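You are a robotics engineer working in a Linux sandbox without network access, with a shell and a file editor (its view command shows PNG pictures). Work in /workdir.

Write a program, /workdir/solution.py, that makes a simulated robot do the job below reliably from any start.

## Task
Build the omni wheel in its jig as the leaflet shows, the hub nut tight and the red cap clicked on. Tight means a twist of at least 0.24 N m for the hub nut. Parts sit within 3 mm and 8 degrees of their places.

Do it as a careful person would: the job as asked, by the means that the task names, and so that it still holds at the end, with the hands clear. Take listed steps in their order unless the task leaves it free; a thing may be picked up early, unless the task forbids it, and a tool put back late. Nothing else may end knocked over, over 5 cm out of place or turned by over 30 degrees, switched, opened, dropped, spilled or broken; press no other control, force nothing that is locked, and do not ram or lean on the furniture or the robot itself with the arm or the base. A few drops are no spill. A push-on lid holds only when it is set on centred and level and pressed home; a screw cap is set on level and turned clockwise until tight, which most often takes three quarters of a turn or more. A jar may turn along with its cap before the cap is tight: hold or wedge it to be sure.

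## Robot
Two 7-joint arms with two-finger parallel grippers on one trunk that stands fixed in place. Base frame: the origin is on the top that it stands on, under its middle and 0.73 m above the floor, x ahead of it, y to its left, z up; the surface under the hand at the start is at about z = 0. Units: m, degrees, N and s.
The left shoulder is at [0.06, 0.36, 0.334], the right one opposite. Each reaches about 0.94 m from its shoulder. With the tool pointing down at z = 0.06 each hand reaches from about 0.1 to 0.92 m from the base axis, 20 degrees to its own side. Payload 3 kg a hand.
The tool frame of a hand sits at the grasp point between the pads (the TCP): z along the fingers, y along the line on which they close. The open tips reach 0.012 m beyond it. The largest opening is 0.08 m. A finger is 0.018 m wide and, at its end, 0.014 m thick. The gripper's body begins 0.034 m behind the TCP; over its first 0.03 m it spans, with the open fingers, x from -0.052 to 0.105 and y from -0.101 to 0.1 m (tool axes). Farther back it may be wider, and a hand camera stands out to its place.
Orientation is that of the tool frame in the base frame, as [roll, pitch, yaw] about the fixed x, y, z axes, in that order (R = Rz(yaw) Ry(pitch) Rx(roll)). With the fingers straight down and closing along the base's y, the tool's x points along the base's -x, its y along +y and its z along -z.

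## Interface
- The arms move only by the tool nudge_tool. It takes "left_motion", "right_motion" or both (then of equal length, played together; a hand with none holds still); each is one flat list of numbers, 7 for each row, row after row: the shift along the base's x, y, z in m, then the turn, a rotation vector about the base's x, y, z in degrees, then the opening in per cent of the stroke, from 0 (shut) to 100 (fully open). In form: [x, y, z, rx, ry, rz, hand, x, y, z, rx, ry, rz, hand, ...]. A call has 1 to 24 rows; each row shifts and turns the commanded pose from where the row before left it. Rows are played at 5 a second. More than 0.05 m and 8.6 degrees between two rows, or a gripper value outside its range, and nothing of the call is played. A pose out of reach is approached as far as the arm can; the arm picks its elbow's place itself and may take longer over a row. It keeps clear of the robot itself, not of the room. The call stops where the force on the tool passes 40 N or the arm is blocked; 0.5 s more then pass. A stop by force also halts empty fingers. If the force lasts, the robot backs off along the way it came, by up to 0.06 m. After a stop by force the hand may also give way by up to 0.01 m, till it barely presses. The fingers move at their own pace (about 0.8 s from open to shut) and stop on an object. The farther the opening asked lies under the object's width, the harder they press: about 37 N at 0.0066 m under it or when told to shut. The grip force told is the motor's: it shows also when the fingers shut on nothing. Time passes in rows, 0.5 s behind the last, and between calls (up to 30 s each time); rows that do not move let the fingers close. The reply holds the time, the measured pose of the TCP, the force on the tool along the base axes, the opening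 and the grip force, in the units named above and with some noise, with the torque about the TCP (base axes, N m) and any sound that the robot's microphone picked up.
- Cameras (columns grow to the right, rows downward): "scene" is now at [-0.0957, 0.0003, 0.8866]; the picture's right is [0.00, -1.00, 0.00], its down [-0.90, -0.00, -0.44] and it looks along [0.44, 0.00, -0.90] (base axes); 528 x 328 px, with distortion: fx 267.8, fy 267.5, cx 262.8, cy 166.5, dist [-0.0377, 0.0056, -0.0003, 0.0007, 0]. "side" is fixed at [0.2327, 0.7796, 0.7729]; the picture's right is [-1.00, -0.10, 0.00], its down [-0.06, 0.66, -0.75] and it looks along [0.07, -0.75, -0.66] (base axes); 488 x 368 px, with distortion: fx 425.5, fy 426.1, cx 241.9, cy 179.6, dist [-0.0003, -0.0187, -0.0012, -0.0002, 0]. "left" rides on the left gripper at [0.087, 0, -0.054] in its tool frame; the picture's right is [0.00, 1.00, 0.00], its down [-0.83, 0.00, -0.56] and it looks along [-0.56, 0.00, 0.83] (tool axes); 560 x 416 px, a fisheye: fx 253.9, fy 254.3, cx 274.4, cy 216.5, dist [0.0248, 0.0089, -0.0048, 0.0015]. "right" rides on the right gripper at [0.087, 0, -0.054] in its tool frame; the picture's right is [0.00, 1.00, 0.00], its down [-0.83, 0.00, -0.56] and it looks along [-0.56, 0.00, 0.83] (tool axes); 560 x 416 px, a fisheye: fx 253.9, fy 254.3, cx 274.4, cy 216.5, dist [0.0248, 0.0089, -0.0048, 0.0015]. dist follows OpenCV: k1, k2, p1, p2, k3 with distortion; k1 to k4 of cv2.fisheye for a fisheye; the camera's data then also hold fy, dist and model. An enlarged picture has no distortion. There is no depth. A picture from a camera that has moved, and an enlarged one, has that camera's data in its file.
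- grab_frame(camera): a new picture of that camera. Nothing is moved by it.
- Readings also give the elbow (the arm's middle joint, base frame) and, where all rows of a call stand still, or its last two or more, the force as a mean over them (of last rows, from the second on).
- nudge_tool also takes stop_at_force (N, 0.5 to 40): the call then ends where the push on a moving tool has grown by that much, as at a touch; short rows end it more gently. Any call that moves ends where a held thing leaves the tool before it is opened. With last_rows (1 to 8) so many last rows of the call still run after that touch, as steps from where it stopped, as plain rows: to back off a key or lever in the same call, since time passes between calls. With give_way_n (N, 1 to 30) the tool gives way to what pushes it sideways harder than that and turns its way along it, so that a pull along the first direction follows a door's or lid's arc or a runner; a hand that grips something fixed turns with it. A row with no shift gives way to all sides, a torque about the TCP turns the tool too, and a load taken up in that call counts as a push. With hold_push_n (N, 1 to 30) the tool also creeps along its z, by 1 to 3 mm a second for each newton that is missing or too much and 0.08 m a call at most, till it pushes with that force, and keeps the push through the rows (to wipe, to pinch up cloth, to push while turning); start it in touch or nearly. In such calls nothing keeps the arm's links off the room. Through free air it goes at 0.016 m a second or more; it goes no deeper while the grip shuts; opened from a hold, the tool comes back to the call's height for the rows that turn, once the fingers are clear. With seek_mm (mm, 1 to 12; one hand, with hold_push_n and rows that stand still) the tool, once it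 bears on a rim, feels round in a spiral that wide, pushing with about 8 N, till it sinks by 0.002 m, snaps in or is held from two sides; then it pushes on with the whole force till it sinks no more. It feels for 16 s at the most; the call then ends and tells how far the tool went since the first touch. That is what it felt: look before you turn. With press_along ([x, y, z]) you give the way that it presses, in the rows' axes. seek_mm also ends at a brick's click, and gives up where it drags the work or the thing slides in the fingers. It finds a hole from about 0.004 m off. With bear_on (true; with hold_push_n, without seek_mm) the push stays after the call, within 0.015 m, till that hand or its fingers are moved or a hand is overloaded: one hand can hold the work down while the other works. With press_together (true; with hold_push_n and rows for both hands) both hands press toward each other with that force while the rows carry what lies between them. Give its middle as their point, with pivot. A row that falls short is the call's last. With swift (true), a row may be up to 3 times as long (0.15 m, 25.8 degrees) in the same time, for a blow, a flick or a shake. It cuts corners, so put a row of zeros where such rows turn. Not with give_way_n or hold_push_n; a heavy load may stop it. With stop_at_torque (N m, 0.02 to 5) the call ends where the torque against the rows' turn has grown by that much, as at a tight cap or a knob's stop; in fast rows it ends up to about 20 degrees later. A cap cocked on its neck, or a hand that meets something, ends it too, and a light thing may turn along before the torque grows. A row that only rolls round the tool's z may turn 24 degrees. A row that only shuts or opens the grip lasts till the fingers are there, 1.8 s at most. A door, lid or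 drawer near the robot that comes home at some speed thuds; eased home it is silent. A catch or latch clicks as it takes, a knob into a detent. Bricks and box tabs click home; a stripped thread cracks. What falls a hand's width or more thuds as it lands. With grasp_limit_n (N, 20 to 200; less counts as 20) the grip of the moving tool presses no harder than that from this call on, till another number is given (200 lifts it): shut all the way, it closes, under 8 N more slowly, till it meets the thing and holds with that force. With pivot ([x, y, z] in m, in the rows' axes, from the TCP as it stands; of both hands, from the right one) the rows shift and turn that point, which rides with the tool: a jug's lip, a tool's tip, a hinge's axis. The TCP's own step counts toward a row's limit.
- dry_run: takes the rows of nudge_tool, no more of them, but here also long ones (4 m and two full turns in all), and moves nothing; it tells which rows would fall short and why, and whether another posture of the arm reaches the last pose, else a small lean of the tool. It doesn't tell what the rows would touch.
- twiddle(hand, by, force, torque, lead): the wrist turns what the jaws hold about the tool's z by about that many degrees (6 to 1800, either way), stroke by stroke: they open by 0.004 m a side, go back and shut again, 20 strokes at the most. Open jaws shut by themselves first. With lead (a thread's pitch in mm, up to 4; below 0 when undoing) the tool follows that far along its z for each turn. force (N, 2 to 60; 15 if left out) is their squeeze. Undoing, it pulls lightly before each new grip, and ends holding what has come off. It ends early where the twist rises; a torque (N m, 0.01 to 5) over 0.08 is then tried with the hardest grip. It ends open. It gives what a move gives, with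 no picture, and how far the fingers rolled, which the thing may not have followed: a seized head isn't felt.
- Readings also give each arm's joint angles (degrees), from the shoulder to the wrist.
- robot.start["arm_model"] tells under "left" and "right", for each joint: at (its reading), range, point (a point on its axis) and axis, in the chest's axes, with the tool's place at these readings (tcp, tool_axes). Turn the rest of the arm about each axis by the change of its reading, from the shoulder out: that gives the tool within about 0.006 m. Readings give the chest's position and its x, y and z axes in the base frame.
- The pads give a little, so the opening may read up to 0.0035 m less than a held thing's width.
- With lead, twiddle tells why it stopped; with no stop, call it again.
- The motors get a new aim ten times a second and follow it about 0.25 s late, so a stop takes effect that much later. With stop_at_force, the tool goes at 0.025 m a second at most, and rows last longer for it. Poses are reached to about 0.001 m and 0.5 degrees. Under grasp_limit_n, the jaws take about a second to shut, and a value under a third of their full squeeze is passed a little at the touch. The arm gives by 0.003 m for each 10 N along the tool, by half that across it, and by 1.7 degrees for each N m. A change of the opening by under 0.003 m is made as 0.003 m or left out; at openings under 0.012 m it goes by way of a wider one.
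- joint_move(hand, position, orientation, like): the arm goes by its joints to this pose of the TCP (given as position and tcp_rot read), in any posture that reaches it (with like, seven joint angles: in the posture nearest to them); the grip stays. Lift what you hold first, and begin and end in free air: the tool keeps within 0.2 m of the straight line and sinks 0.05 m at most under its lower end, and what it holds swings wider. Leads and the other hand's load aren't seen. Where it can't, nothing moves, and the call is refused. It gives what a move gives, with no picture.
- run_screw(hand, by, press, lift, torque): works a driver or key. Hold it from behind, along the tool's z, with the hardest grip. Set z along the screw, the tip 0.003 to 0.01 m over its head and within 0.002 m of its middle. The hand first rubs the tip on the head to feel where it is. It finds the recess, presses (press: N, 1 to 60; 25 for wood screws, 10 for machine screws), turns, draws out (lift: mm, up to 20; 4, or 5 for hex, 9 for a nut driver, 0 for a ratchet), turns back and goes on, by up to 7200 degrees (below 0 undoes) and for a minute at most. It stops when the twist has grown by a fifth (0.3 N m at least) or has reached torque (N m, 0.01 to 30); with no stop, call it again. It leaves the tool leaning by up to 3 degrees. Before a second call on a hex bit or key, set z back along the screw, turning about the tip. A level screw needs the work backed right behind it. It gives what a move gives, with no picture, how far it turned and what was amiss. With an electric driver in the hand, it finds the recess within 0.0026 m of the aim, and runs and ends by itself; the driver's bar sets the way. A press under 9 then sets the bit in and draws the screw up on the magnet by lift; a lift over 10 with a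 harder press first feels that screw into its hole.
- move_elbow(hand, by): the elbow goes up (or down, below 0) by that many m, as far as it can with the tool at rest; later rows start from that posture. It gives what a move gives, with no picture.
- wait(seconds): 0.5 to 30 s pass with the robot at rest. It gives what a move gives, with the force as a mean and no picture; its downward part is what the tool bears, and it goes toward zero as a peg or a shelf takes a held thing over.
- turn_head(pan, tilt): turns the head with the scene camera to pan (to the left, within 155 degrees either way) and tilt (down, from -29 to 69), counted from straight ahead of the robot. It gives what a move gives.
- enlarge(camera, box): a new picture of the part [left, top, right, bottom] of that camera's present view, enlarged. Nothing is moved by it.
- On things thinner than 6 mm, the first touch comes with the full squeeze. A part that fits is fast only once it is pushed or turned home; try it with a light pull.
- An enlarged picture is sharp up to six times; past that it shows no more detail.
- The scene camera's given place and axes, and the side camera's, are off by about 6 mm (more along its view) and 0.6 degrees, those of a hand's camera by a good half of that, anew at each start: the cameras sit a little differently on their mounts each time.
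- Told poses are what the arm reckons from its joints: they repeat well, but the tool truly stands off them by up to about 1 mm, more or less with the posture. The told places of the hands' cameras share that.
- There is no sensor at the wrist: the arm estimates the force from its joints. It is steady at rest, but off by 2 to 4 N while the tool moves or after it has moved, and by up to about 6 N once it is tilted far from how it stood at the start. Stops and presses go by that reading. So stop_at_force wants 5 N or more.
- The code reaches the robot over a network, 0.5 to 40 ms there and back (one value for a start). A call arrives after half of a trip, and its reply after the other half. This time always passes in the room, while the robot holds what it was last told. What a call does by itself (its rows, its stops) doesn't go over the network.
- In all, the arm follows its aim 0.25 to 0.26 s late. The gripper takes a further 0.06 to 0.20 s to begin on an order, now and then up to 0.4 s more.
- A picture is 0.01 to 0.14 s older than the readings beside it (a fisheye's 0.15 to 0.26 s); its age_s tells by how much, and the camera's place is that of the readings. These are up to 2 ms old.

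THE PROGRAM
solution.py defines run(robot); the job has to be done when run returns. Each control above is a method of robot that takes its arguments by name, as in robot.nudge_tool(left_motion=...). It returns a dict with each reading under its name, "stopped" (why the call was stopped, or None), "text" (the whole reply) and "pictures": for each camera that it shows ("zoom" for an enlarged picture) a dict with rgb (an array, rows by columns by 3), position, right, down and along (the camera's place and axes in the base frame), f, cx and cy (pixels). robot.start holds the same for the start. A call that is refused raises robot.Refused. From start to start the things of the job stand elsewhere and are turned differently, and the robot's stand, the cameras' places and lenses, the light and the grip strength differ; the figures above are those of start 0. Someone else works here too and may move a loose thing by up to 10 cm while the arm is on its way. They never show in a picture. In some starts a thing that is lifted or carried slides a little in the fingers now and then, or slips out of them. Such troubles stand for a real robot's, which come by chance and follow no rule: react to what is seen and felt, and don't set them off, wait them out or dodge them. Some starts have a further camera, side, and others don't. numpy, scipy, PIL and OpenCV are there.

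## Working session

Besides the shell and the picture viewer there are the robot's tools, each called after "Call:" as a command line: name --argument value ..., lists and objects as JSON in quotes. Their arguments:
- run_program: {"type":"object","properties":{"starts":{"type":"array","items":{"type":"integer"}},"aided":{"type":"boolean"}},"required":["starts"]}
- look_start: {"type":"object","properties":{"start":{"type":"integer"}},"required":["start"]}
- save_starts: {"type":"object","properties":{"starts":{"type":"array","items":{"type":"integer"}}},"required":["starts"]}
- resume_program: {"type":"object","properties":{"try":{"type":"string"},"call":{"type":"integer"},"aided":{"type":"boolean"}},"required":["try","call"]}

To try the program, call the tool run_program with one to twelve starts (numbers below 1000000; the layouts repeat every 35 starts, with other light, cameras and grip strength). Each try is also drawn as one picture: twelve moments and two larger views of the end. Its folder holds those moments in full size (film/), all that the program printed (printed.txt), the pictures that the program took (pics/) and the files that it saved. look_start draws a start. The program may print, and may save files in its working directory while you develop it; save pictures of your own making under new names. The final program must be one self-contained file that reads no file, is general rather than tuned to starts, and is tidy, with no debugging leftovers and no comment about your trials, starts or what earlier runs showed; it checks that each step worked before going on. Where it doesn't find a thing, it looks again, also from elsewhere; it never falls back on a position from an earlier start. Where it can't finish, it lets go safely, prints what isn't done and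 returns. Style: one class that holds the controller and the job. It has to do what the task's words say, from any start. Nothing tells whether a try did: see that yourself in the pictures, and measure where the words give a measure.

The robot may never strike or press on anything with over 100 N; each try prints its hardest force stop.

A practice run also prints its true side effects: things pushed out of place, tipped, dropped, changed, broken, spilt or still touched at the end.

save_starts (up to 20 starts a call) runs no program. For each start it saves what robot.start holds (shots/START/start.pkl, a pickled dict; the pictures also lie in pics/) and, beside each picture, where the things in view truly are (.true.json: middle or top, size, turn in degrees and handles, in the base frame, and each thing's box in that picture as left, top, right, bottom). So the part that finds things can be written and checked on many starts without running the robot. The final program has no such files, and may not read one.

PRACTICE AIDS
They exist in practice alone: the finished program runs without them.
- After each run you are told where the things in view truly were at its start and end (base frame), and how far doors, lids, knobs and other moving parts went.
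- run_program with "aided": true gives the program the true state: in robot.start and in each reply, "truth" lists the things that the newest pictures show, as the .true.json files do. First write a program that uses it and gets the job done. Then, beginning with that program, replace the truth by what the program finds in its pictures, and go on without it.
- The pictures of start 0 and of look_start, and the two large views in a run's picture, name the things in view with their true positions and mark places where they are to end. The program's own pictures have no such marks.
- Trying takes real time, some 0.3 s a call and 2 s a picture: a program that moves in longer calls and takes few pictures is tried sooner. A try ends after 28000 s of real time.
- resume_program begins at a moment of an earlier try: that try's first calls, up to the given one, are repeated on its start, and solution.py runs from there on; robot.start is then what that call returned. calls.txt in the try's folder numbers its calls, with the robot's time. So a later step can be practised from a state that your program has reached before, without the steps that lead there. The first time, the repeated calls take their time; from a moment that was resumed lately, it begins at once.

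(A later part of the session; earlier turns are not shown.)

Call:
run_program --starts '[301,302,303,304,305,306,307,308,309,310,311,312]'

```text
start 301: the program ran to its end; ended at 818 s after 573 calls; force stops 0; side effects: none; picture: runs/041_start301/film.png
truly, at the start (base frame, m): wheel hub middle [0.453, 0.039, 0.046], turned -118.0 degrees; roller carrier middle [0.104, 0.122, 0.008], turned 43.0 degrees; wheel roller middle [0.202, -0.139, 0.02], turned -90.0 degrees; wheel roller middle [0.203, -0.191, 0.02], turned -90.0 degrees; wheel roller middle [0.203, -0.243, 0.02], turned -90.0 degrees; wheel roller middle [0.203, -0.295, 0.02], turned -90.0 degrees; carrier cover middle [0.327, 0.163, 0.01], turned 89.0 degrees; roller carrier middle [0.193, 0.301, 0.008], turned -94.0 degrees; wheel roller middle [0.278, -0.139, 0.02], turned -90.0 degrees; wheel roller middle [0.279, -0.191, 0.02], turned -90.0 degrees; wheel roller middle [0.279, -0.243, 0.02], turned -90.0 degrees; wheel roller middle [0.279, -0.295, 0.02], turned -90.0 degrees; carrier cover middle [0.478, 0.284, 0.01], turned 21.0 degrees; hub nut middle [0.395, -0.142, 0.011], turned 75.0 degrees; hub cap middle [0.458, -0.043, 0.007], turned 117.0 degrees; wheel leaflet middle [0.602, -0.074, 0.133], turned -93.0 degrees
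truly, at the end (base frame, m): wheel hub middle [0.33, 0.0, 0.054], turned -90.0 degrees; roller carrier middle [0.33, 0.0, 0.026], turned 2.0 degrees; wheel roller middle [0.332, -0.042, 0.031], turned -88.0 degrees; wheel roller middle [0.36, 0.03, 0.066], turned -135.0 degrees; wheel roller middle [0.3, -0.029, 0.066], turned -135.0 degrees; wheel roller middle [0.36, -0.029, 0.066], turned -45.0 degrees; carrier cover middle [0.33, 0.0, 0.044], turned 92.0 degrees; roller carrier middle [0.33, 0.0, 0.062], turned -135.0 degrees; wheel roller middle [0.329, 0.042, 0.031], turned -88.0 degrees; wheel roller middle [0.288, -0.001, 0.031], turned -178.0 degrees; wheel roller middle [0.372, 0.001, 0.031], turned 2.0 degrees; wheel roller middle [0.3, 0.03, 0.066], turned -45.0 degrees; carrier cover middle [0.33, 0.0, 0.08], turned -45.0 degrees; hub nut middle [0.33, 0.0, 0.1], turned 53.0 degrees; hub cap middle [0.33, 0.0, 0.11], turned 117.0 degrees
The wheel is built; the nut bore a twist of 0.45 N m.

start 302: the program ran to its end; ended at 937 s after 631 calls; force stops 0; side effects: none; picture: runs/041_start302/film.png
truly, at the start (base frame, m): wheel hub middle [0.518, -0.457, 0.046], turned 128.0 degrees; roller carrier middle [0.11, -0.162, 0.008], turned -73.0 degrees; wheel roller middle [0.3, -0.28, 0.02], turned -80.0 degrees; wheel roller middle [0.308, -0.331, 0.02], turned -80.0 degrees; wheel roller middle [0.317, -0.383, 0.02], turned -80.0 degrees; wheel roller middle [0.325, -0.434, 0.02], turned -80.0 degrees; carrier cover middle [0.302, 0.063, 0.01], turned -86.0 degrees; roller carrier middle [0.126, 0.172, 0.008], turned 114.0 degrees; wheel roller middle [0.374, -0.268, 0.02], turned -80.0 degrees; wheel roller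 middle [0.383, -0.319, 0.02], turned -80.0 degrees; wheel roller middle [0.392, -0.37, 0.02], turned -80.0 degrees; wheel roller middle [0.4, -0.421, 0.02], turned -80.0 degrees; carrier cover middle [0.444, 0.19, 0.01], turned -67.0 degrees; hub cap middle [0.228, -0.407, 0.007], turned -141.0 degrees; wheel leaflet middle [0.612, -0.161, 0.133], turned -85.0 degrees; roller holder middle [0.35, -0.351, 0.011], turned -80.0 degrees
truly, at the end (base frame, m): wheel hub middle [0.33, -0.15, 0.054], turned -180.0 degrees; roller carrier middle [0.33, -0.15, 0.026], turned -90.0 degrees; wheel roller middle [0.372, -0.15, 0.031], turned 0.0 degrees; wheel roller middle [0.3, -0.12, 0.066], turned -45.0 degrees; wheel roller middle [0.3, -0.179, 0.066], turned -135.0 degrees; wheel roller middle [0.359, -0.18, 0.066], turned 135.0 degrees; carrier cover middle [0.33, -0.15, 0.044], turned -91.0 degrees; roller carrier middle [0.33, -0.15, 0.062], turned 45.0 degrees; wheel roller middle [0.33, -0.192, 0.031], turned -90.0 degrees; wheel roller middle [0.288, -0.15, 0.031], turned -180.0 degrees; wheel roller middle [0.36, -0.12, 0.066], turned 45.0 degrees; wheel roller middle [0.33, -0.109, 0.031], turned 90.0 degrees; carrier cover middle [0.33, -0.15, 0.08], turned -135.0 degrees; hub nut middle [0.33, -0.15, 0.1], turned 49.0 degrees; hub cap middle [0.33, -0.15, 0.11], turned 174.0 degrees
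truly, parts that move: second left window handle turns from 0 (shut) to 90 (open) degrees: 0 at the start, 0 to 0 on the way, 0 at the end
The wheel is built; the nut bore a twist of 0.46 N m.

start 303: the program ran to its end; ended at 770 s after 516 calls; force stops 0; side effects: none; picture: runs/041_start303/film.png
truly, at the start (base frame, m): wheel hub middle [0.165, 0.104, 0.046], turned 94.0 degrees; roller carrier middle [0.277, 0.32, 0.008], turned 5.0 degrees; wheel roller middle [0.228, -0.07, 0.02], turned -114.0 degrees; wheel roller middle [0.206, -0.117, 0.02], turned -114.0 degrees; wheel roller middle [0.185, -0.164, 0.02], turned -114.0 degrees; wheel roller middle [0.163, -0.212, 0.02], turned -114.0 degrees; carrier cover middle [0.419, 0.254, 0.01], turned -96.0 degrees; roller carrier middle [0.279, 0.484, 0.008], turned 84.0 degrees; wheel roller middle [0.297, -0.101, 0.02], turned -114.0 degrees; wheel roller middle [0.276, -0.148, 0.02], turned -114.0 degrees; wheel roller middle [0.254, -0.196, 0.02], turned -114.0 degrees; wheel roller middle [0.233, -0.243, 0.02], turned -114.0 degrees; carrier cover middle [0.489, 0.505, 0.01], turned -16.0 degrees; hub nut middle [0.392, -0.079, 0.011], turned 89.0 degrees; hub cap middle [0.514, -0.188, 0.007], turned 106.0 degrees; wheel leaflet middle [0.61, 0.154, 0.133], turned -91.0 degrees
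truly, at the end (base frame, m): wheel hub middle [0.33, 0.1, 0.054], turned 89.0 degrees; roller carrier middle [0.33, 0.1, 0.026], turned -1.0 degrees; wheel roller middle [0.288, 0.101, 0.031], turned -1.0 degrees; wheel roller middle [0.372, 0.099, 0.031], turned -1.0 degrees; wheel roller middle [0.36, 0.13, 0.066], turned -136.0 degrees; wheel roller middle [0.301, 0.071, 0.066], turned -136.0 degrees; carrier cover middle [0.33, 0.1, 0.044], turned -91.0 degrees; roller carrier middle [0.33, 0.1, 0.062], turned 134.0 degrees; wheel roller middle [0.331, 0.142, 0.031], turned -91.0 degrees; wheel roller middle [0.33, 0.058, 0.031], turned -91.0 degrees; wheel roller middle [0.36, 0.07, 0.066], turned -46.0 degrees; wheel roller middle [0.301, 0.13, 0.066], turned -46.0 degrees; carrier cover middle [0.33, 0.1, 0.08], turned -45.0 degrees; hub nut middle [0.33, 0.1, 0.1], turned 78.0 degrees; hub cap middle [0.33, 0.1, 0.11], turned 121.0 degrees
The wheel is built; the nut bore a twist of 0.52 N m.

start 304: the program ran to its end; ended at 876 s after 631 calls; force stops 0; side effects: none; picture: runs/041_start304/film.png
truly, at the start (base frame, m): wheel hub middle [0.442, -0.131, 0.046], turned -2.0 degrees; roller carrier middle [0.159, 0.067, 0.008], turned 83.0 degrees; wheel roller middle [0.184, -0.188, 0.02], turned -80.0 degrees; wheel roller middle [0.193, -0.24, 0.02], turned -80.0 degrees; wheel roller middle [0.202, -0.291, 0.02], turned -80.0 degrees; wheel roller middle [0.211, -0.342, 0.02], turned -80.0 degrees; carrier cover middle [0.389, 0.169, 0.01], turned 128.0 degrees; roller carrier middle [0.147, 0.228, 0.008], turned -166.0 degrees; wheel roller middle [0.259, -0.175, 0.02], turned -80.0 degrees; wheel roller middle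 [0.268, -0.227, 0.02], turned -80.0 degrees; wheel roller middle [0.277, -0.278, 0.02], turned -80.0 degrees; wheel roller middle [0.285, -0.329, 0.02], turned -80.0 degrees; carrier cover middle [0.442, 0.328, 0.01], turned 138.0 degrees; hub nut middle [0.166, -0.054, 0.011], turned 133.0 degrees; hub cap middle [0.274, -0.1, 0.007], turned -129.0 degrees; wheel leaflet middle [0.615, -0.099, 0.133], turned -82.0 degrees
truly, at the end (base frame, m): wheel hub middle [0.33, 0.0, 0.054], turned -1.0 degrees; roller carrier middle [0.33, 0.0, 0.026], turned 89.0 degrees; wheel roller middle [0.288, 0.001, 0.031], turned -1.0 degrees; wheel roller middle [0.301, 0.03, 0.066], turned 134.0 degrees; wheel roller middle [0.3, -0.029, 0.066], turned 44.0 degrees; wheel roller middle [0.358, -0.03, 0.066], turned -46.0 degrees; carrier cover middle [0.33, 0.0, 0.044], turned 90.0 degrees; roller carrier middle [0.33, 0.0, 0.062], turned -136.0 degrees; wheel roller middle [0.371, -0.001, 0.031], turned -1.0 degrees; wheel roller middle [0.33, 0.042, 0.031], turned -91.0 degrees; wheel roller middle [0.329, -0.042, 0.031], turned 89.0 degrees; wheel roller middle [0.36, 0.029, 0.066], turned -136.0 degrees; carrier cover middle [0.33, 0.0, 0.08], turned 134.0 degrees; hub nut middle [0.33, 0.0, 0.1], turned 138.0 degrees; hub cap middle [0.33, 0.0, 0.11], turned -97.0 degrees
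The wheel is built; the nut bore a twist of 0.39 N m.

start 305: the program ran to its end; ended at 806 s after 537 calls; force stops 0; side effects: none; picture: runs/041_start305/film.png
truly, at the start (base frame, m): wheel hub middle [0.068, -0.197, 0.046], turned -78.0 degrees; roller carrier middle [0.089, 0.151, 0.008], turned -10.0 degrees; wheel roller middle [0.249, -0.095, 0.02], turned -93.0 degrees; wheel roller middle [0.246, -0.146, 0.02], turned -93.0 degrees; wheel roller middle [0.244, -0.198, 0.02], turned -93.0 degrees; wheel roller middle [0.241, -0.25, 0.02], turned -93.0 degrees; carrier cover middle [0.325, 0.196, 0.01], turned 76.0 degrees; roller carrier middle [0.217, 0.348, 0.008], turned -18.0 degrees; wheel roller middle [0.325, -0.099, 0.02], turned -93.0 degrees; wheel roller middle [0.322, -0.151, 0.02], turned -93.0 degrees; wheel roller middle [0.319, -0.203, 0.02], turned -93.0 degrees; wheel roller middle [0.316, -0.255, 0.02], turned -93.0 degrees; carrier cover middle [0.378, 0.375, 0.01], turned -105.0 degrees; hub nut middle [0.41, 0.055, 0.011], turned 107.0 degrees; hub cap middle [0.251, -0.343, 0.007], turned -31.0 degrees; wheel leaflet middle [0.57, 0.023, 0.133], turned -88.0 degrees
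truly, at the end (base frame, m): wheel hub middle [0.28, 0.05, 0.054], turned 180.0 degrees; roller carrier middle [0.28, 0.05, 0.026], turned -90.0 degrees; wheel roller middle [0.239, 0.05, 0.031], turned 0.0 degrees; wheel roller middle [0.25, 0.079, 0.066], turned -45.0 degrees; wheel roller middle [0.251, 0.02, 0.066], turned -135.0 degrees; wheel roller middle [0.309, 0.08, 0.066], turned -135.0 degrees; carrier cover middle [0.28, 0.05, 0.044], turned 90.0 degrees; roller carrier middle [0.28, 0.05, 0.062], turned -45.0 degrees; wheel roller middle [0.322, 0.05, 0.031], turned -180.0 degrees; wheel roller middle [0.28, 0.092, 0.031], turned -90.0 degrees; wheel roller middle [0.28, 0.008, 0.031], turned -90.0 degrees; wheel roller middle [0.31, 0.02, 0.066], turned -45.0 degrees; carrier cover middle [0.28, 0.05, 0.08], turned -135.0 degrees; hub nut middle [0.28, 0.05, 0.1], turned 65.0 degrees; hub cap middle [0.28, 0.05, 0.11], turned 15.0 degrees
The wheel is built; the nut bore a twist of 0.51 N m.

start 306: the program ran to its end; ended at 796 s after 550 calls; force stops 0; side effects: none; picture: runs/041_start306/film.png
truly, at the start (base frame, m): wheel hub middle [0.575, -0.137, 0.046], turned -163.0 degrees; roller carrier middle [0.186, 0.053, 0.008], turned 83.0 degrees; wheel roller middle [0.174, -0.07, 0.02], turned -88.0 degrees; wheel roller middle [0.176, -0.122, 0.02], turned -88.0 degrees; wheel roller middle [0.179, -0.174, 0.02], turned -88.0 degrees; wheel roller middle [0.181, -0.225, 0.02], turned -88.0 degrees; carrier cover middle [0.406, 0.259, 0.01], turned -152.0 degrees; roller carrier middle [0.238, 0.256, 0.008], turned 142.0 degrees; wheel roller middle [0.25, -0.066, 0.02], turned -88.0 degrees; wheel roller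 middle [0.252, -0.118, 0.02], turned -88.0 degrees; wheel roller middle [0.254, -0.17, 0.02], turned -88.0 degrees; wheel roller middle [0.257, -0.222, 0.02], turned -88.0 degrees; carrier cover middle [0.339, 0.419, 0.01], turned -161.0 degrees; hub nut middle [0.313, -0.296, 0.011], turned 92.0 degrees; hub cap middle [0.41, -0.152, 0.007], turned -106.0 degrees; wheel leaflet middle [0.623, 0.16, 0.133], turned -83.0 degrees
truly, at the end (base frame, m): wheel hub middle [0.33, 0.1, 0.054], turned -91.0 degrees; roller carrier middle [0.33, 0.1, 0.026], turned 90.0 degrees; wheel roller middle [0.331, 0.058, 0.031], turned -90.0 degrees; wheel roller middle [0.301, 0.07, 0.066], turned -136.0 degrees; wheel roller middle [0.36, 0.07, 0.066], turned -46.0 degrees; wheel roller middle [0.36, 0.129, 0.066], turned -136.0 degrees; carrier cover middle [0.33, 0.1, 0.044], turned 180.0 degrees; roller carrier middle [0.33, 0.1, 0.062], turned 134.0 degrees; wheel roller middle [0.372, 0.1, 0.031], turned -180.0 degrees; wheel roller middle [0.331, 0.142, 0.031], turned -90.0 degrees; wheel roller middle [0.289, 0.1, 0.031], turned -180.0 degrees; wheel roller middle [0.302, 0.13, 0.066], turned -46.0 degrees; carrier cover middle [0.331, 0.1, 0.08], turned -46.0 degrees; hub nut middle [0.33, 0.1, 0.1], turned 96.0 degrees; hub cap middle [0.33, 0.1, 0.11], turned -90.0 degrees
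The wheel is built; the nut bore a twist of 0.44 N m.

start 307: the program ran to its end; ended at 959 s after 662 calls; force stops 0; side effects: none; picture: runs/041_start307/film.png
truly, at the start (base frame, m): wheel hub middle [0.137, -0.084, 0.046], turned -153.0 degrees; roller carrier middle [0.245, 0.064, 0.008], turned 7.0 degrees; wheel roller middle [0.333, -0.288, 0.02], turned -104.0 degrees; wheel roller middle [0.321, -0.339, 0.02], turned -104.0 degrees; wheel roller middle [0.308, -0.389, 0.02], turned -104.0 degrees; wheel roller middle [0.296, -0.44, 0.02], turned -104.0 degrees; carrier cover middle [0.391, 0.074, 0.01], turned -66.0 degrees; roller carrier middle [0.251, 0.293, 0.008], turned -25.0 degrees; wheel roller middle [0.407, -0.307, 0.02], turned -104.0 degrees; wheel roller middle [0.395, -0.357, 0.02], turned -104.0 degrees; wheel roller middle [0.382, -0.408, 0.02], turned -104.0 degrees; wheel roller middle [0.37, -0.458, 0.02], turned -104.0 degrees; carrier cover middle [0.489, 0.29, 0.01], turned 129.0 degrees; hub nut middle [0.474, -0.17, 0.011], turned -91.0 degrees; hub cap middle [0.496, -0.43, 0.007], turned -86.0 degrees; wheel leaflet middle [0.645, -0.109, 0.133], turned -89.0 degrees
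truly, at the end (base frame, m): wheel hub middle [0.33, -0.1, 0.054], turned -91.0 degrees; roller carrier middle [0.33, -0.1, 0.026], turned -1.0 degrees; wheel roller middle [0.33, -0.142, 0.031], turned -90.0 degrees; wheel roller middle [0.289, -0.1, 0.031], turned 179.0 degrees; wheel roller middle [0.301, -0.07, 0.066], turned -46.0 degrees; wheel roller middle [0.3, -0.129, 0.066], turned -136.0 degrees; carrier cover middle [0.33, -0.1, 0.044], turned -91.0 degrees; roller carrier middle [0.33, -0.1, 0.062], turned -136.0 degrees; wheel roller middle [0.372, -0.101, 0.031], turned -1.0 degrees; wheel roller middle [0.331, -0.059, 0.031], turned -91.0 degrees; wheel roller middle [0.359, -0.131, 0.066], turned -46.0 degrees; wheel roller middle [0.36, -0.072, 0.066], turned 44.0 degrees; carrier cover middle [0.33, -0.1, 0.08], turned 44.0 degrees; hub nut middle [0.33, -0.1, 0.1], turned -111.0 degrees; hub cap middle [0.33, -0.1, 0.11], turned -28.0 degrees
The wheel is built; the nut bore a twist of 0.48 N m.

start 308: the program ran to its end; ended at 824 s after 578 calls; force stops 0; side effects: none; picture: runs/041_start308/film.png
truly, at the start (base frame, m): wheel hub middle [0.449, -0.204, 0.046], turned 25.0 degrees; roller carrier middle [0.135, 0.125, 0.008], turned -99.0 degrees; wheel roller middle [0.205, -0.104, 0.02], turned -63.0 degrees; wheel roller middle [0.229, -0.151, 0.02], turned -63.0 degrees; wheel roller middle [0.252, -0.197, 0.02], turned -63.0 degrees; wheel roller middle [0.275, -0.244, 0.02], turned -63.0 degrees; carrier cover middle [0.307, 0.285, 0.01], turned -55.0 degrees; roller carrier middle [0.195, 0.441, 0.008], turned 86.0 degrees; wheel roller middle [0.273, -0.07, 0.02], turned -63.0 degrees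; wheel roller middle [0.297, -0.117, 0.02], turned -63.0 degrees; wheel roller middle [0.32, -0.163, 0.02], turned -63.0 degrees; wheel roller middle [0.343, -0.21, 0.02], turned -63.0 degrees; carrier cover middle [0.445, 0.425, 0.01], turned 2.0 degrees; hub nut middle [0.181, 0.026, 0.011], turned -89.0 degrees; hub cap middle [0.23, 0.023, 0.007], turned -93.0 degrees; wheel leaflet middle [0.582, 0.088, 0.133], turned -83.0 degrees
truly, at the end (base frame, m): wheel hub middle [0.33, 0.1, 0.054], turned 89.0 degrees; roller carrier middle [0.33, 0.1, 0.026], turned -91.0 degrees; wheel roller middle [0.359, 0.069, 0.066], turned -47.0 degrees; wheel roller middle [0.372, 0.1, 0.031], turned -1.0 degrees; wheel roller middle [0.301, 0.13, 0.066], turned -46.0 degrees; wheel roller middle [0.3, 0.071, 0.066], turned -136.0 degrees; carrier cover middle [0.33, 0.1, 0.044], turned -91.0 degrees; roller carrier middle [0.33, 0.1, 0.062], turned -46.0 degrees; wheel roller middle [0.332, 0.142, 0.031], turned -91.0 degrees; wheel roller middle [0.289, 0.101, 0.031], turned -1.0 degrees; wheel roller middle [0.329, 0.058, 0.031], turned -91.0 degrees; wheel roller middle [0.36, 0.129, 0.066], turned 44.0 degrees; carrier cover middle [0.33, 0.1, 0.08], turned -46.0 degrees; hub nut middle [0.33, 0.1, 0.1], turned -80.0 degrees; hub cap middle [0.33, 0.1, 0.11], turned -78.0 degrees
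truly, parts that move: second right window handle turns from 0 (shut) to 90 (open) degrees: 0 at the start, 0 to 0 on the way, 0 at the end
The wheel is built; the nut bore a twist of 0.46 N m.

start 309: the program ran to its end; ended at 887 s after 609 calls; force stops 0; side effects: none; picture: runs/041_start309/film.png
truly, at the start (base frame, m): wheel hub middle [0.413, -0.03, 0.046], turned 168.0 degrees; roller carrier middle [0.165, 0.097, 0.008], turned -61.0 degrees; wheel roller middle [0.263, -0.187, 0.02], turned -96.0 degrees; wheel roller middle [0.257, -0.238, 0.02], turned -96.0 degrees; wheel roller middle [0.251, -0.29, 0.02], turned -96.0 degrees; wheel roller middle [0.246, -0.342, 0.02], turned -96.0 degrees; carrier cover middle [0.364, 0.192, 0.01], turned -75.0 degrees; roller carrier middle [0.219, 0.373, 0.008], turned 51.0 degrees; wheel roller middle [0.338, -0.195, 0.02], turned -96.0 degrees; wheel roller middle [0.332, -0.247, 0.02], turned -96.0 degrees; wheel roller middle [0.327, -0.298, 0.02], turned -96.0 degrees; wheel roller middle [0.321, -0.35, 0.02], turned -96.0 degrees; carrier cover middle [0.377, 0.348, 0.01], turned 175.0 degrees; hub nut middle [0.184, -0.105, 0.011], turned 19.0 degrees; hub cap middle [0.291, -0.122, 0.007], turned 149.0 degrees; wheel leaflet middle [0.567, 0.036, 0.133], turned -94.0 degrees
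truly, at the end (base frame, m): wheel hub middle [0.28, 0.0, 0.054], turned 179.0 degrees; roller carrier middle [0.28, 0.0, 0.026], turned -90.0 degrees; wheel roller middle [0.239, 0.001, 0.031], turned 180.0 degrees; wheel roller middle [0.28, -0.041, 0.031], turned -90.0 degrees; wheel roller middle [0.25, -0.029, 0.066], turned -136.0 degrees; wheel roller middle [0.309, -0.03, 0.066], turned -46.0 degrees; carrier cover middle [0.28, 0.0, 0.044], turned -91.0 degrees; roller carrier middle [0.28, 0.0, 0.062], turned 44.0 degrees; wheel roller middle [0.322, 0.0, 0.031], turned 0.0 degrees; wheel roller middle [0.281, 0.042, 0.031], turned -90.0 degrees; wheel roller middle [0.31, 0.029, 0.066], turned -136.0 degrees; wheel roller middle [0.25, 0.03, 0.066], turned -46.0 degrees; carrier cover middle [0.28, 0.0, 0.08], turned 134.0 degrees; hub nut middle [0.28, 0.0, 0.1], turned 10.0 degrees; hub cap middle [0.28, 0.0, 0.11], turned 149.0 degrees
The wheel is built; the nut bore a twist of 0.48 N m.

start 310: the program ran to its end; ended at 840 s after 568 calls; force stops 0; side effects: none; picture: runs/041_start310/film.png
truly, at the start (base frame, m): wheel hub middle [0.363, -0.063, 0.046], turned 94.0 degrees; roller carrier middle [0.059, 0.14, 0.008], turned 143.0 degrees; wheel roller middle [0.197, -0.115, 0.02], turned -83.0 degrees; wheel roller middle [0.203, -0.167, 0.02], turned -83.0 degrees; wheel roller middle [0.209, -0.218, 0.02], turned -83.0 degrees; wheel roller middle [0.215, -0.27, 0.02], turned -83.0 degrees; carrier cover middle [0.296, 0.242, 0.01], turned 115.0 degrees; roller carrier middle [0.282, 0.474, 0.008], turned 130.0 degrees; wheel roller middle [0.272, -0.106, 0.02], turned -83.0 degrees; wheel roller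 middle [0.278, -0.158, 0.02], turned -83.0 degrees; wheel roller middle [0.284, -0.209, 0.02], turned -83.0 degrees; wheel roller middle [0.29, -0.261, 0.02], turned -83.0 degrees; carrier cover middle [0.467, 0.378, 0.01], turned 123.0 degrees; hub nut middle [0.174, 0.133, 0.011], turned 96.0 degrees; hub cap middle [0.322, -0.35, 0.007], turned -117.0 degrees; wheel leaflet middle [0.567, -0.014, 0.133], turned -98.0 degrees
truly, at the end (base frame, m): wheel hub middle [0.28, 0.05, 0.054], turned 89.0 degrees; roller carrier middle [0.28, 0.05, 0.026], turned 90.0 degrees; wheel roller middle [0.322, 0.05, 0.031], turned 1.0 degrees; wheel roller middle [0.28, 0.092, 0.031], turned -89.0 degrees; wheel roller middle [0.309, 0.079, 0.066], turned -136.0 degrees; wheel roller middle [0.25, 0.021, 0.066], turned 44.0 degrees; carrier cover middle [0.28, 0.05, 0.044], turned 90.0 degrees; roller carrier middle [0.28, 0.05, 0.062], turned -136.0 degrees; wheel roller middle [0.238, 0.05, 0.031], turned 1.0 degrees; wheel roller middle [0.281, 0.008, 0.031], turned -90.0 degrees; wheel roller middle [0.309, 0.02, 0.066], turned -46.0 degrees; wheel roller middle [0.25, 0.08, 0.066], turned -46.0 degrees; carrier cover middle [0.28, 0.05, 0.08], turned 44.0 degrees; hub nut middle [0.28, 0.05, 0.1], turned 56.0 degrees; hub cap middle [0.28, 0.05, 0.11], turned -101.0 degrees
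truly, parts that move: second left window handle turns from 0 (shut) to 90 (open) degrees: 0 at the start, 0 to 0 on the way, 0 at the end
The wheel is built; the nut bore a twist of 0.46 N m.

start 311: the program ran to its end; ended at 867 s after 587 calls; force stops 0; side effects: none; picture: runs/041_start311/film.png
truly, at the start (base frame, m): wheel hub middle [0.466, 0.114, 0.046], turned -100.0 degrees; roller carrier middle [0.259, -0.237, 0.008], turned 68.0 degrees; wheel roller middle [0.583, -0.09, 0.02], turned -9.0 degrees; wheel roller middle [0.635, -0.098, 0.02], turned -9.0 degrees; wheel roller middle [0.686, -0.106, 0.02], turned -9.0 degrees; wheel roller middle [0.738, -0.114, 0.02], turned -9.0 degrees; carrier cover middle [0.469, -0.197, 0.01], turned -12.0 degrees; roller carrier middle [0.105, -0.187, 0.008], turned 90.0 degrees; wheel roller middle [0.595, -0.015, 0.02], turned -9.0 degrees; wheel roller middle [0.646, -0.023, 0.02], turned -9.0 degrees; wheel roller middle [0.698, -0.031, 0.02], turned -9.0 degrees; wheel roller middle [0.749, -0.039, 0.02], turned -9.0 degrees; carrier cover middle [0.128, -0.017, 0.01], turned 10.0 degrees; hub nut middle [0.703, 0.103, 0.011], turned 74.0 degrees; hub cap middle [0.531, 0.099, 0.007], turned -68.0 degrees; wheel leaflet middle [0.445, 0.269, 0.133], turned -4.0 degrees
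truly, at the end (base frame, m): wheel hub middle [0.45, -0.02, 0.054], turned -91.0 degrees; roller carrier middle [0.45, -0.02, 0.026], turned 89.0 degrees; wheel roller middle [0.492, -0.02, 0.031], turned -1.0 degrees; wheel roller middle [0.451, 0.022, 0.031], turned 89.0 degrees; wheel roller middle [0.409, -0.018, 0.031], turned 179.0 degrees; wheel roller middle [0.421, 0.011, 0.066], turned -46.0 degrees; carrier cover middle [0.45, -0.02, 0.044], turned -1.0 degrees; roller carrier middle [0.45, -0.02, 0.062], turned 134.0 degrees; wheel roller middle [0.45, -0.061, 0.031], turned -91.0 degrees; wheel roller middle [0.42, -0.048, 0.066], turned 44.0 degrees; wheel roller middle [0.48, -0.049, 0.066], turned -46.0 degrees; wheel roller middle [0.48, 0.009, 0.066], turned 44.0 degrees; carrier cover middle [0.45, -0.02, 0.08], turned -46.0 degrees; hub nut middle [0.45, -0.02, 0.1], turned 48.0 degrees; hub cap middle [0.45, -0.02, 0.11], turned -68.0 degrees; second left window handle middle [0.141, 0.579, 0.447], turned to 0.0 degrees (shut 0.0, open 90.0)
truly, parts that move: second left window handle turns from 0 (shut) to 90 (open) degrees: 0 at the start, 0 to 0 on the way, 0 at the end
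The wheel is built; the nut bore a twist of 0.55 N m.

start 312: the program ran to its end; ended at 831 s after 552 calls; force stops 0; side effects: none; picture: runs/041_start312/film.png
truly, at the start (base frame, m): wheel hub middle [0.104, -0.207, 0.046], turned -134.0 degrees; roller carrier middle [0.287, 0.366, 0.008], turned 14.0 degrees; wheel roller middle [0.269, 0.017, 0.02], turned -100.0 degrees; wheel roller middle [0.26, -0.034, 0.02], turned -100.0 degrees; wheel roller middle [0.25, -0.085, 0.02], turned -100.0 degrees; wheel roller middle [0.241, -0.137, 0.02], turned -100.0 degrees; carrier cover middle [0.103, 0.131, 0.01], turned -45.0 degrees; roller carrier middle [0.274, 0.516, 0.008], turned 168.0 degrees; wheel roller middle [0.344, 0.003, 0.02], turned -100.0 degrees; wheel roller middle [0.334, -0.048, 0.02], turned -100.0 degrees; wheel roller middle [0.325, -0.099, 0.02], turned -100.0 degrees; wheel roller middle [0.315, -0.15, 0.02], turned -100.0 degrees; carrier cover middle [0.43, 0.43, 0.01], turned -70.0 degrees; hub nut middle [0.119, -0.049, 0.011], turned 170.0 degrees; hub cap middle [0.307, -0.216, 0.007], turned -77.0 degrees; wheel leaflet middle [0.552, 0.045, 0.133], turned -101.0 degrees
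truly, at the end (base frame, m): wheel hub middle [0.28, 0.15, 0.054], turned 180.0 degrees; roller carrier middle [0.28, 0.151, 0.026], turned 0.0 degrees; wheel roller middle [0.238, 0.151, 0.031], turned -1.0 degrees; wheel roller middle [0.321, 0.151, 0.031], turned 0.0 degrees; wheel roller middle [0.251, 0.18, 0.066], turned -45.0 degrees; wheel roller middle [0.31, 0.12, 0.066], turned -45.0 degrees; carrier cover middle [0.28, 0.151, 0.044], turned -90.0 degrees; roller carrier middle [0.28, 0.151, 0.062], turned 45.0 degrees; wheel roller middle [0.28, 0.192, 0.031], turned -90.0 degrees; wheel roller middle [0.279, 0.109, 0.031], turned -90.0 degrees; wheel roller middle [0.31, 0.181, 0.066], turned -135.0 degrees; wheel roller middle [0.251, 0.121, 0.066], turned -135.0 degrees; carrier cover middle [0.28, 0.151, 0.08], turned -45.0 degrees; hub nut middle [0.28, 0.15, 0.1], turned 135.0 degrees; hub cap middle [0.28, 0.15, 0.11], turned 103.0 degrees
truly, parts that move: second right window handle turns from 0 (shut) to 90 (open) degrees: 0 at the start, 0 to 0 on the way, 0 at the end
The wheel is built; the nut bore a twist of 0.50 N m.
```

```bash
cd /workdir && for d in runs/041_*; do echo "== $d"; grep -h "NOT SEATED\|LOST\|peck [3-9]\|FAILED\|NO WAY\|refused\|dry run\|off aim\|thud\|set down\|score 0\.[0-3]\|passed its\|shift rack\|twists" $d/log.txt | cut -c1-190; done
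```

```text
== runs/041_start301
 106.9    peck 3 height -0.04 err [-0.3 -0.4] [0.5 3 0.7]
 331.6 set down yellow carrier (300.0 260.0 0.0 | 0.0 0.0 0.0) [59.1 61.8 11.2 57.8 -2.8 79.7 22] 0.57
 335.9    see yellow carrier (302.0 258.9 50.7 | -0.2 -5.8 0.8) off [2.7 -1 -10.9 0 -6 0.7] score 0.25 cover 1.00
 489.8 set down roller 5 (279.4 -295.3 18.7 | -0.2 0.0 90.3) [47.9 50.2 25.1 84.7 -1.1 56.2 -113] 0.52
 546.0 LOST yellow cover (477.7 283.4 82.4 | -179.9 0.0 -159.3)
 781.5       twists -0.11 [8 9 7 13 13 23 28 18 31 39 45]
== runs/041_start302
 617.5 set down nut (180.0 -160.0 0.0 | 0.0 0.0 0.0) [71.7 17.9 0 146.5 -16.3 74.9 -5] 0.77
 863.3       twists -0.10 [7 18 15 8 23 25 26 29 34 37 32 24 25 20 6 -1 2 32 35 39 46]
 887.4 set down cap (180.0 -160.0 0.0 | 0.0 0.0 0.0) [57.7 29.3 16.1 118.9 7.6 47.8 37] 0.59
== runs/041_start303
 332.6      refused left [1.7 14.4 -40.2 153 -149 -18.4 16.9] [15.8 6.2 -26.8 155.5 -99.3 -2.4 11] it found no way there; nothing moved
 726.4       twists -0.03 [17 17 23 10 14 27 26 33 31 41 29 42 41 52]
== runs/041_start304
 106.3    peck 3 height -0.02 err [-0.3 -0.5] [1.5 1.2 0.8]
 302.4 NOT SEATED
 336.4 set down yellow carrier (260.0 180.0 0.0 | 0.0 0.0 0.0) [55.4 43 12.6 92.9 -1.6 63.7 22] 0.38
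 470.4 set down roller 6 (284.5 -329.7 19.0 | 0.0 0.2 100.0) [50.3 54.5 24.4 77.1 -0.2 55.8 -104] 0.62
 531.3 set down roller 5 (284.4 -330.6 18.8 | 0.0 0.1 99.9) [50.4 54.8 24.4 76.6 -0.3 56.2 -104] 0.58
 835.5       twists -0.06 [-5 9 7 3 20 18 16 12 10 4 6 4 16 24 22 20 12 15 23 30 37 39 26 19 14 11 11 12 9 -3 -1 -5 -3 18 32 31 27 28 24 30 22 19 11 14 16]
== runs/041_start305
 764.8       twists 0.28 [-10 -2 -8 -2 -17 -13 -20 -4 -2 10 30 20 18 16 32 38 23 39 51]
== runs/041_start306
 497.0      refused left [19.4 17.2 -39.2 146.4 -150.8 -22.9 -116.9] [31.6 2.7 -19.6 153.4 -75.4 4.3 -104] it found no way there; nothing moved
 756.0       twists -0.05 [1 6 5 -2 -5 9 10 15 9 15 21 14 20 27 25 30 38 36 29 29 30 32 22 13 13 14 14 9 6 3 5 28 40 42 44 35 26 19 22 16 18 13 12 15 7]
== runs/041_start307
 350.0    see yellow carrier (240.5 285.6 -0.2 | -0.0 0.0 67.0) off [-3.3 6.6 -0.2 -0 0 1.7] score 0.17 cover 1.00
 435.1 set down yellow carrier (300.0 260.0 0.0 | 0.0 0.0 0.0) [31.4 16.5 -0 142.3 -10.5 65.7 -5.4] 0.79
 437.7 LOST yellow carrier (334.1 225.3 76.5 | -179.7 -45.3 134.7)
 451.9    see yellow carrier (288.7 266.0 7.2 | 2.3 -9.7 -78.2) off [-6.2 -10.9 7.2 3.3 -9.4 12.1] score 0.10 cover 1.00
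 485.4 set down yellow carrier (320.0 280.0 0.0 | 0.0 0.0 0.0) [39.3 43.1 22.5 102.3 29.7 34.4 76] 0.81
 491.8    see yellow carrier (323.6 279.8 45.7 | -0.3 6.3 -90.3) off [-0.4 3.8 -14.8 -0.1 6.1 -0.2] score 0.30 cover 1.00
 912.7       twists -0.23 [0 16 17 27 32 31 29 35 38 48]
== runs/041_start308
 130.9    peck 3 height -0.40 err [-0 -0.8] [-1.3 -0.8 5]
 358.9 set down yellow carrier (320.0 340.0 0.0 | 0.0 0.0 0.0) [16.8 7.4 -0.1 154.3 -19.5 48.8 -11.4] 0.86
 785.1       twists -0.06 [1 7 9 13 16 17 28 26 25 28 23 24 26 17 18 19 12 7 5 30 46]
== runs/041_start309
 325.0 NOT SEATED
 364.5 set down yellow carrier (300.0 200.0 0.0 | 0.0 0.0 0.0) [56.7 48.7 8.9 81.6 -0.4 69.1 19] 0.67
 396.3    see hub (280.0 0.6 7.8 | 0.5 0.1 -0.1) off [-0.1 0.2 -0.2 0.2 0.1 -0] score 0.37 cover 0.50
 523.7      dry run: left hand would fall short: row 3 (row 3: the arm would meet the robot's body; short by 0.017 m and 0.0 degrees; no clear posture reaches the last pose from here; it doe
 525.5      dry run: left hand would fall short: row 3 (row 3: the arm would meet the robot's body; short by 0.02 m and 0.0 degrees; no clear posture reaches the last pose from here; it does
 540.1 set down roller 5 (320.1 -349.9 18.8 | 0.2 -0.2 83.8) [58.9 66.6 13.9 49.4 4.5 75.3 -122] 0.44
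 844.4       twists 0.09 [-11 6 16 6 15 7 16 28 38 26 36 31 15 30 17 17 9 15 -12 -3 15 48]
== runs/041_start310
 376.6      refused left [4.3 14.2 -40.8 153.4 -148.6 -18.3 -26.3] [21 6.3 -27.2 155.4 -99.1 -2.2 -14.1] it found no way there; nothing moved
 789.8       twists -0.05 [0 9 7 17 24 19 31 30 31 27 39 32 39 46]
== runs/041_start311
 125.1    see blue carrier (245.2 -251.2 0.0 | -0.0 0.0 70.0) off [-17.1 6.1 0 -0 0 1.4] score 0.18 cover 1.00
 158.6 set down blue carrier (280.0 -220.0 0.0 | 0.0 0.0 0.0) [37.4 17.2 -0 141.1 -5.9 66.6 -3.1] 0.86
 164.3    see blue carrier (281.6 -219.5 44.8 | 0.6 10.0 0.4) off [1 0.5 -15 0.5 10.1 0.3] score 0.26 cover 1.00
 394.8 set down yellow carrier (220.0 -140.0 0.0 | 0.0 0.0 0.0) [67.4 18.4 6.6 140.3 -5.7 21.5 -146] 0.48
 827.7       twists 0.12 [1 12 14 18 21 24 22 27 27 36 34 32 31 55]
== runs/041_start312
 348.8 set down yellow carrier (320.0 320.0 0.0 | 0.0 0.0 0.0) [16.9 2.9 -0.2 160.8 -16.3 35.2 -13.4] 0.72
 783.5       twists 0.05 [-2 4 26 20 14 34 27 30 36 32 12 25 43 50]
```

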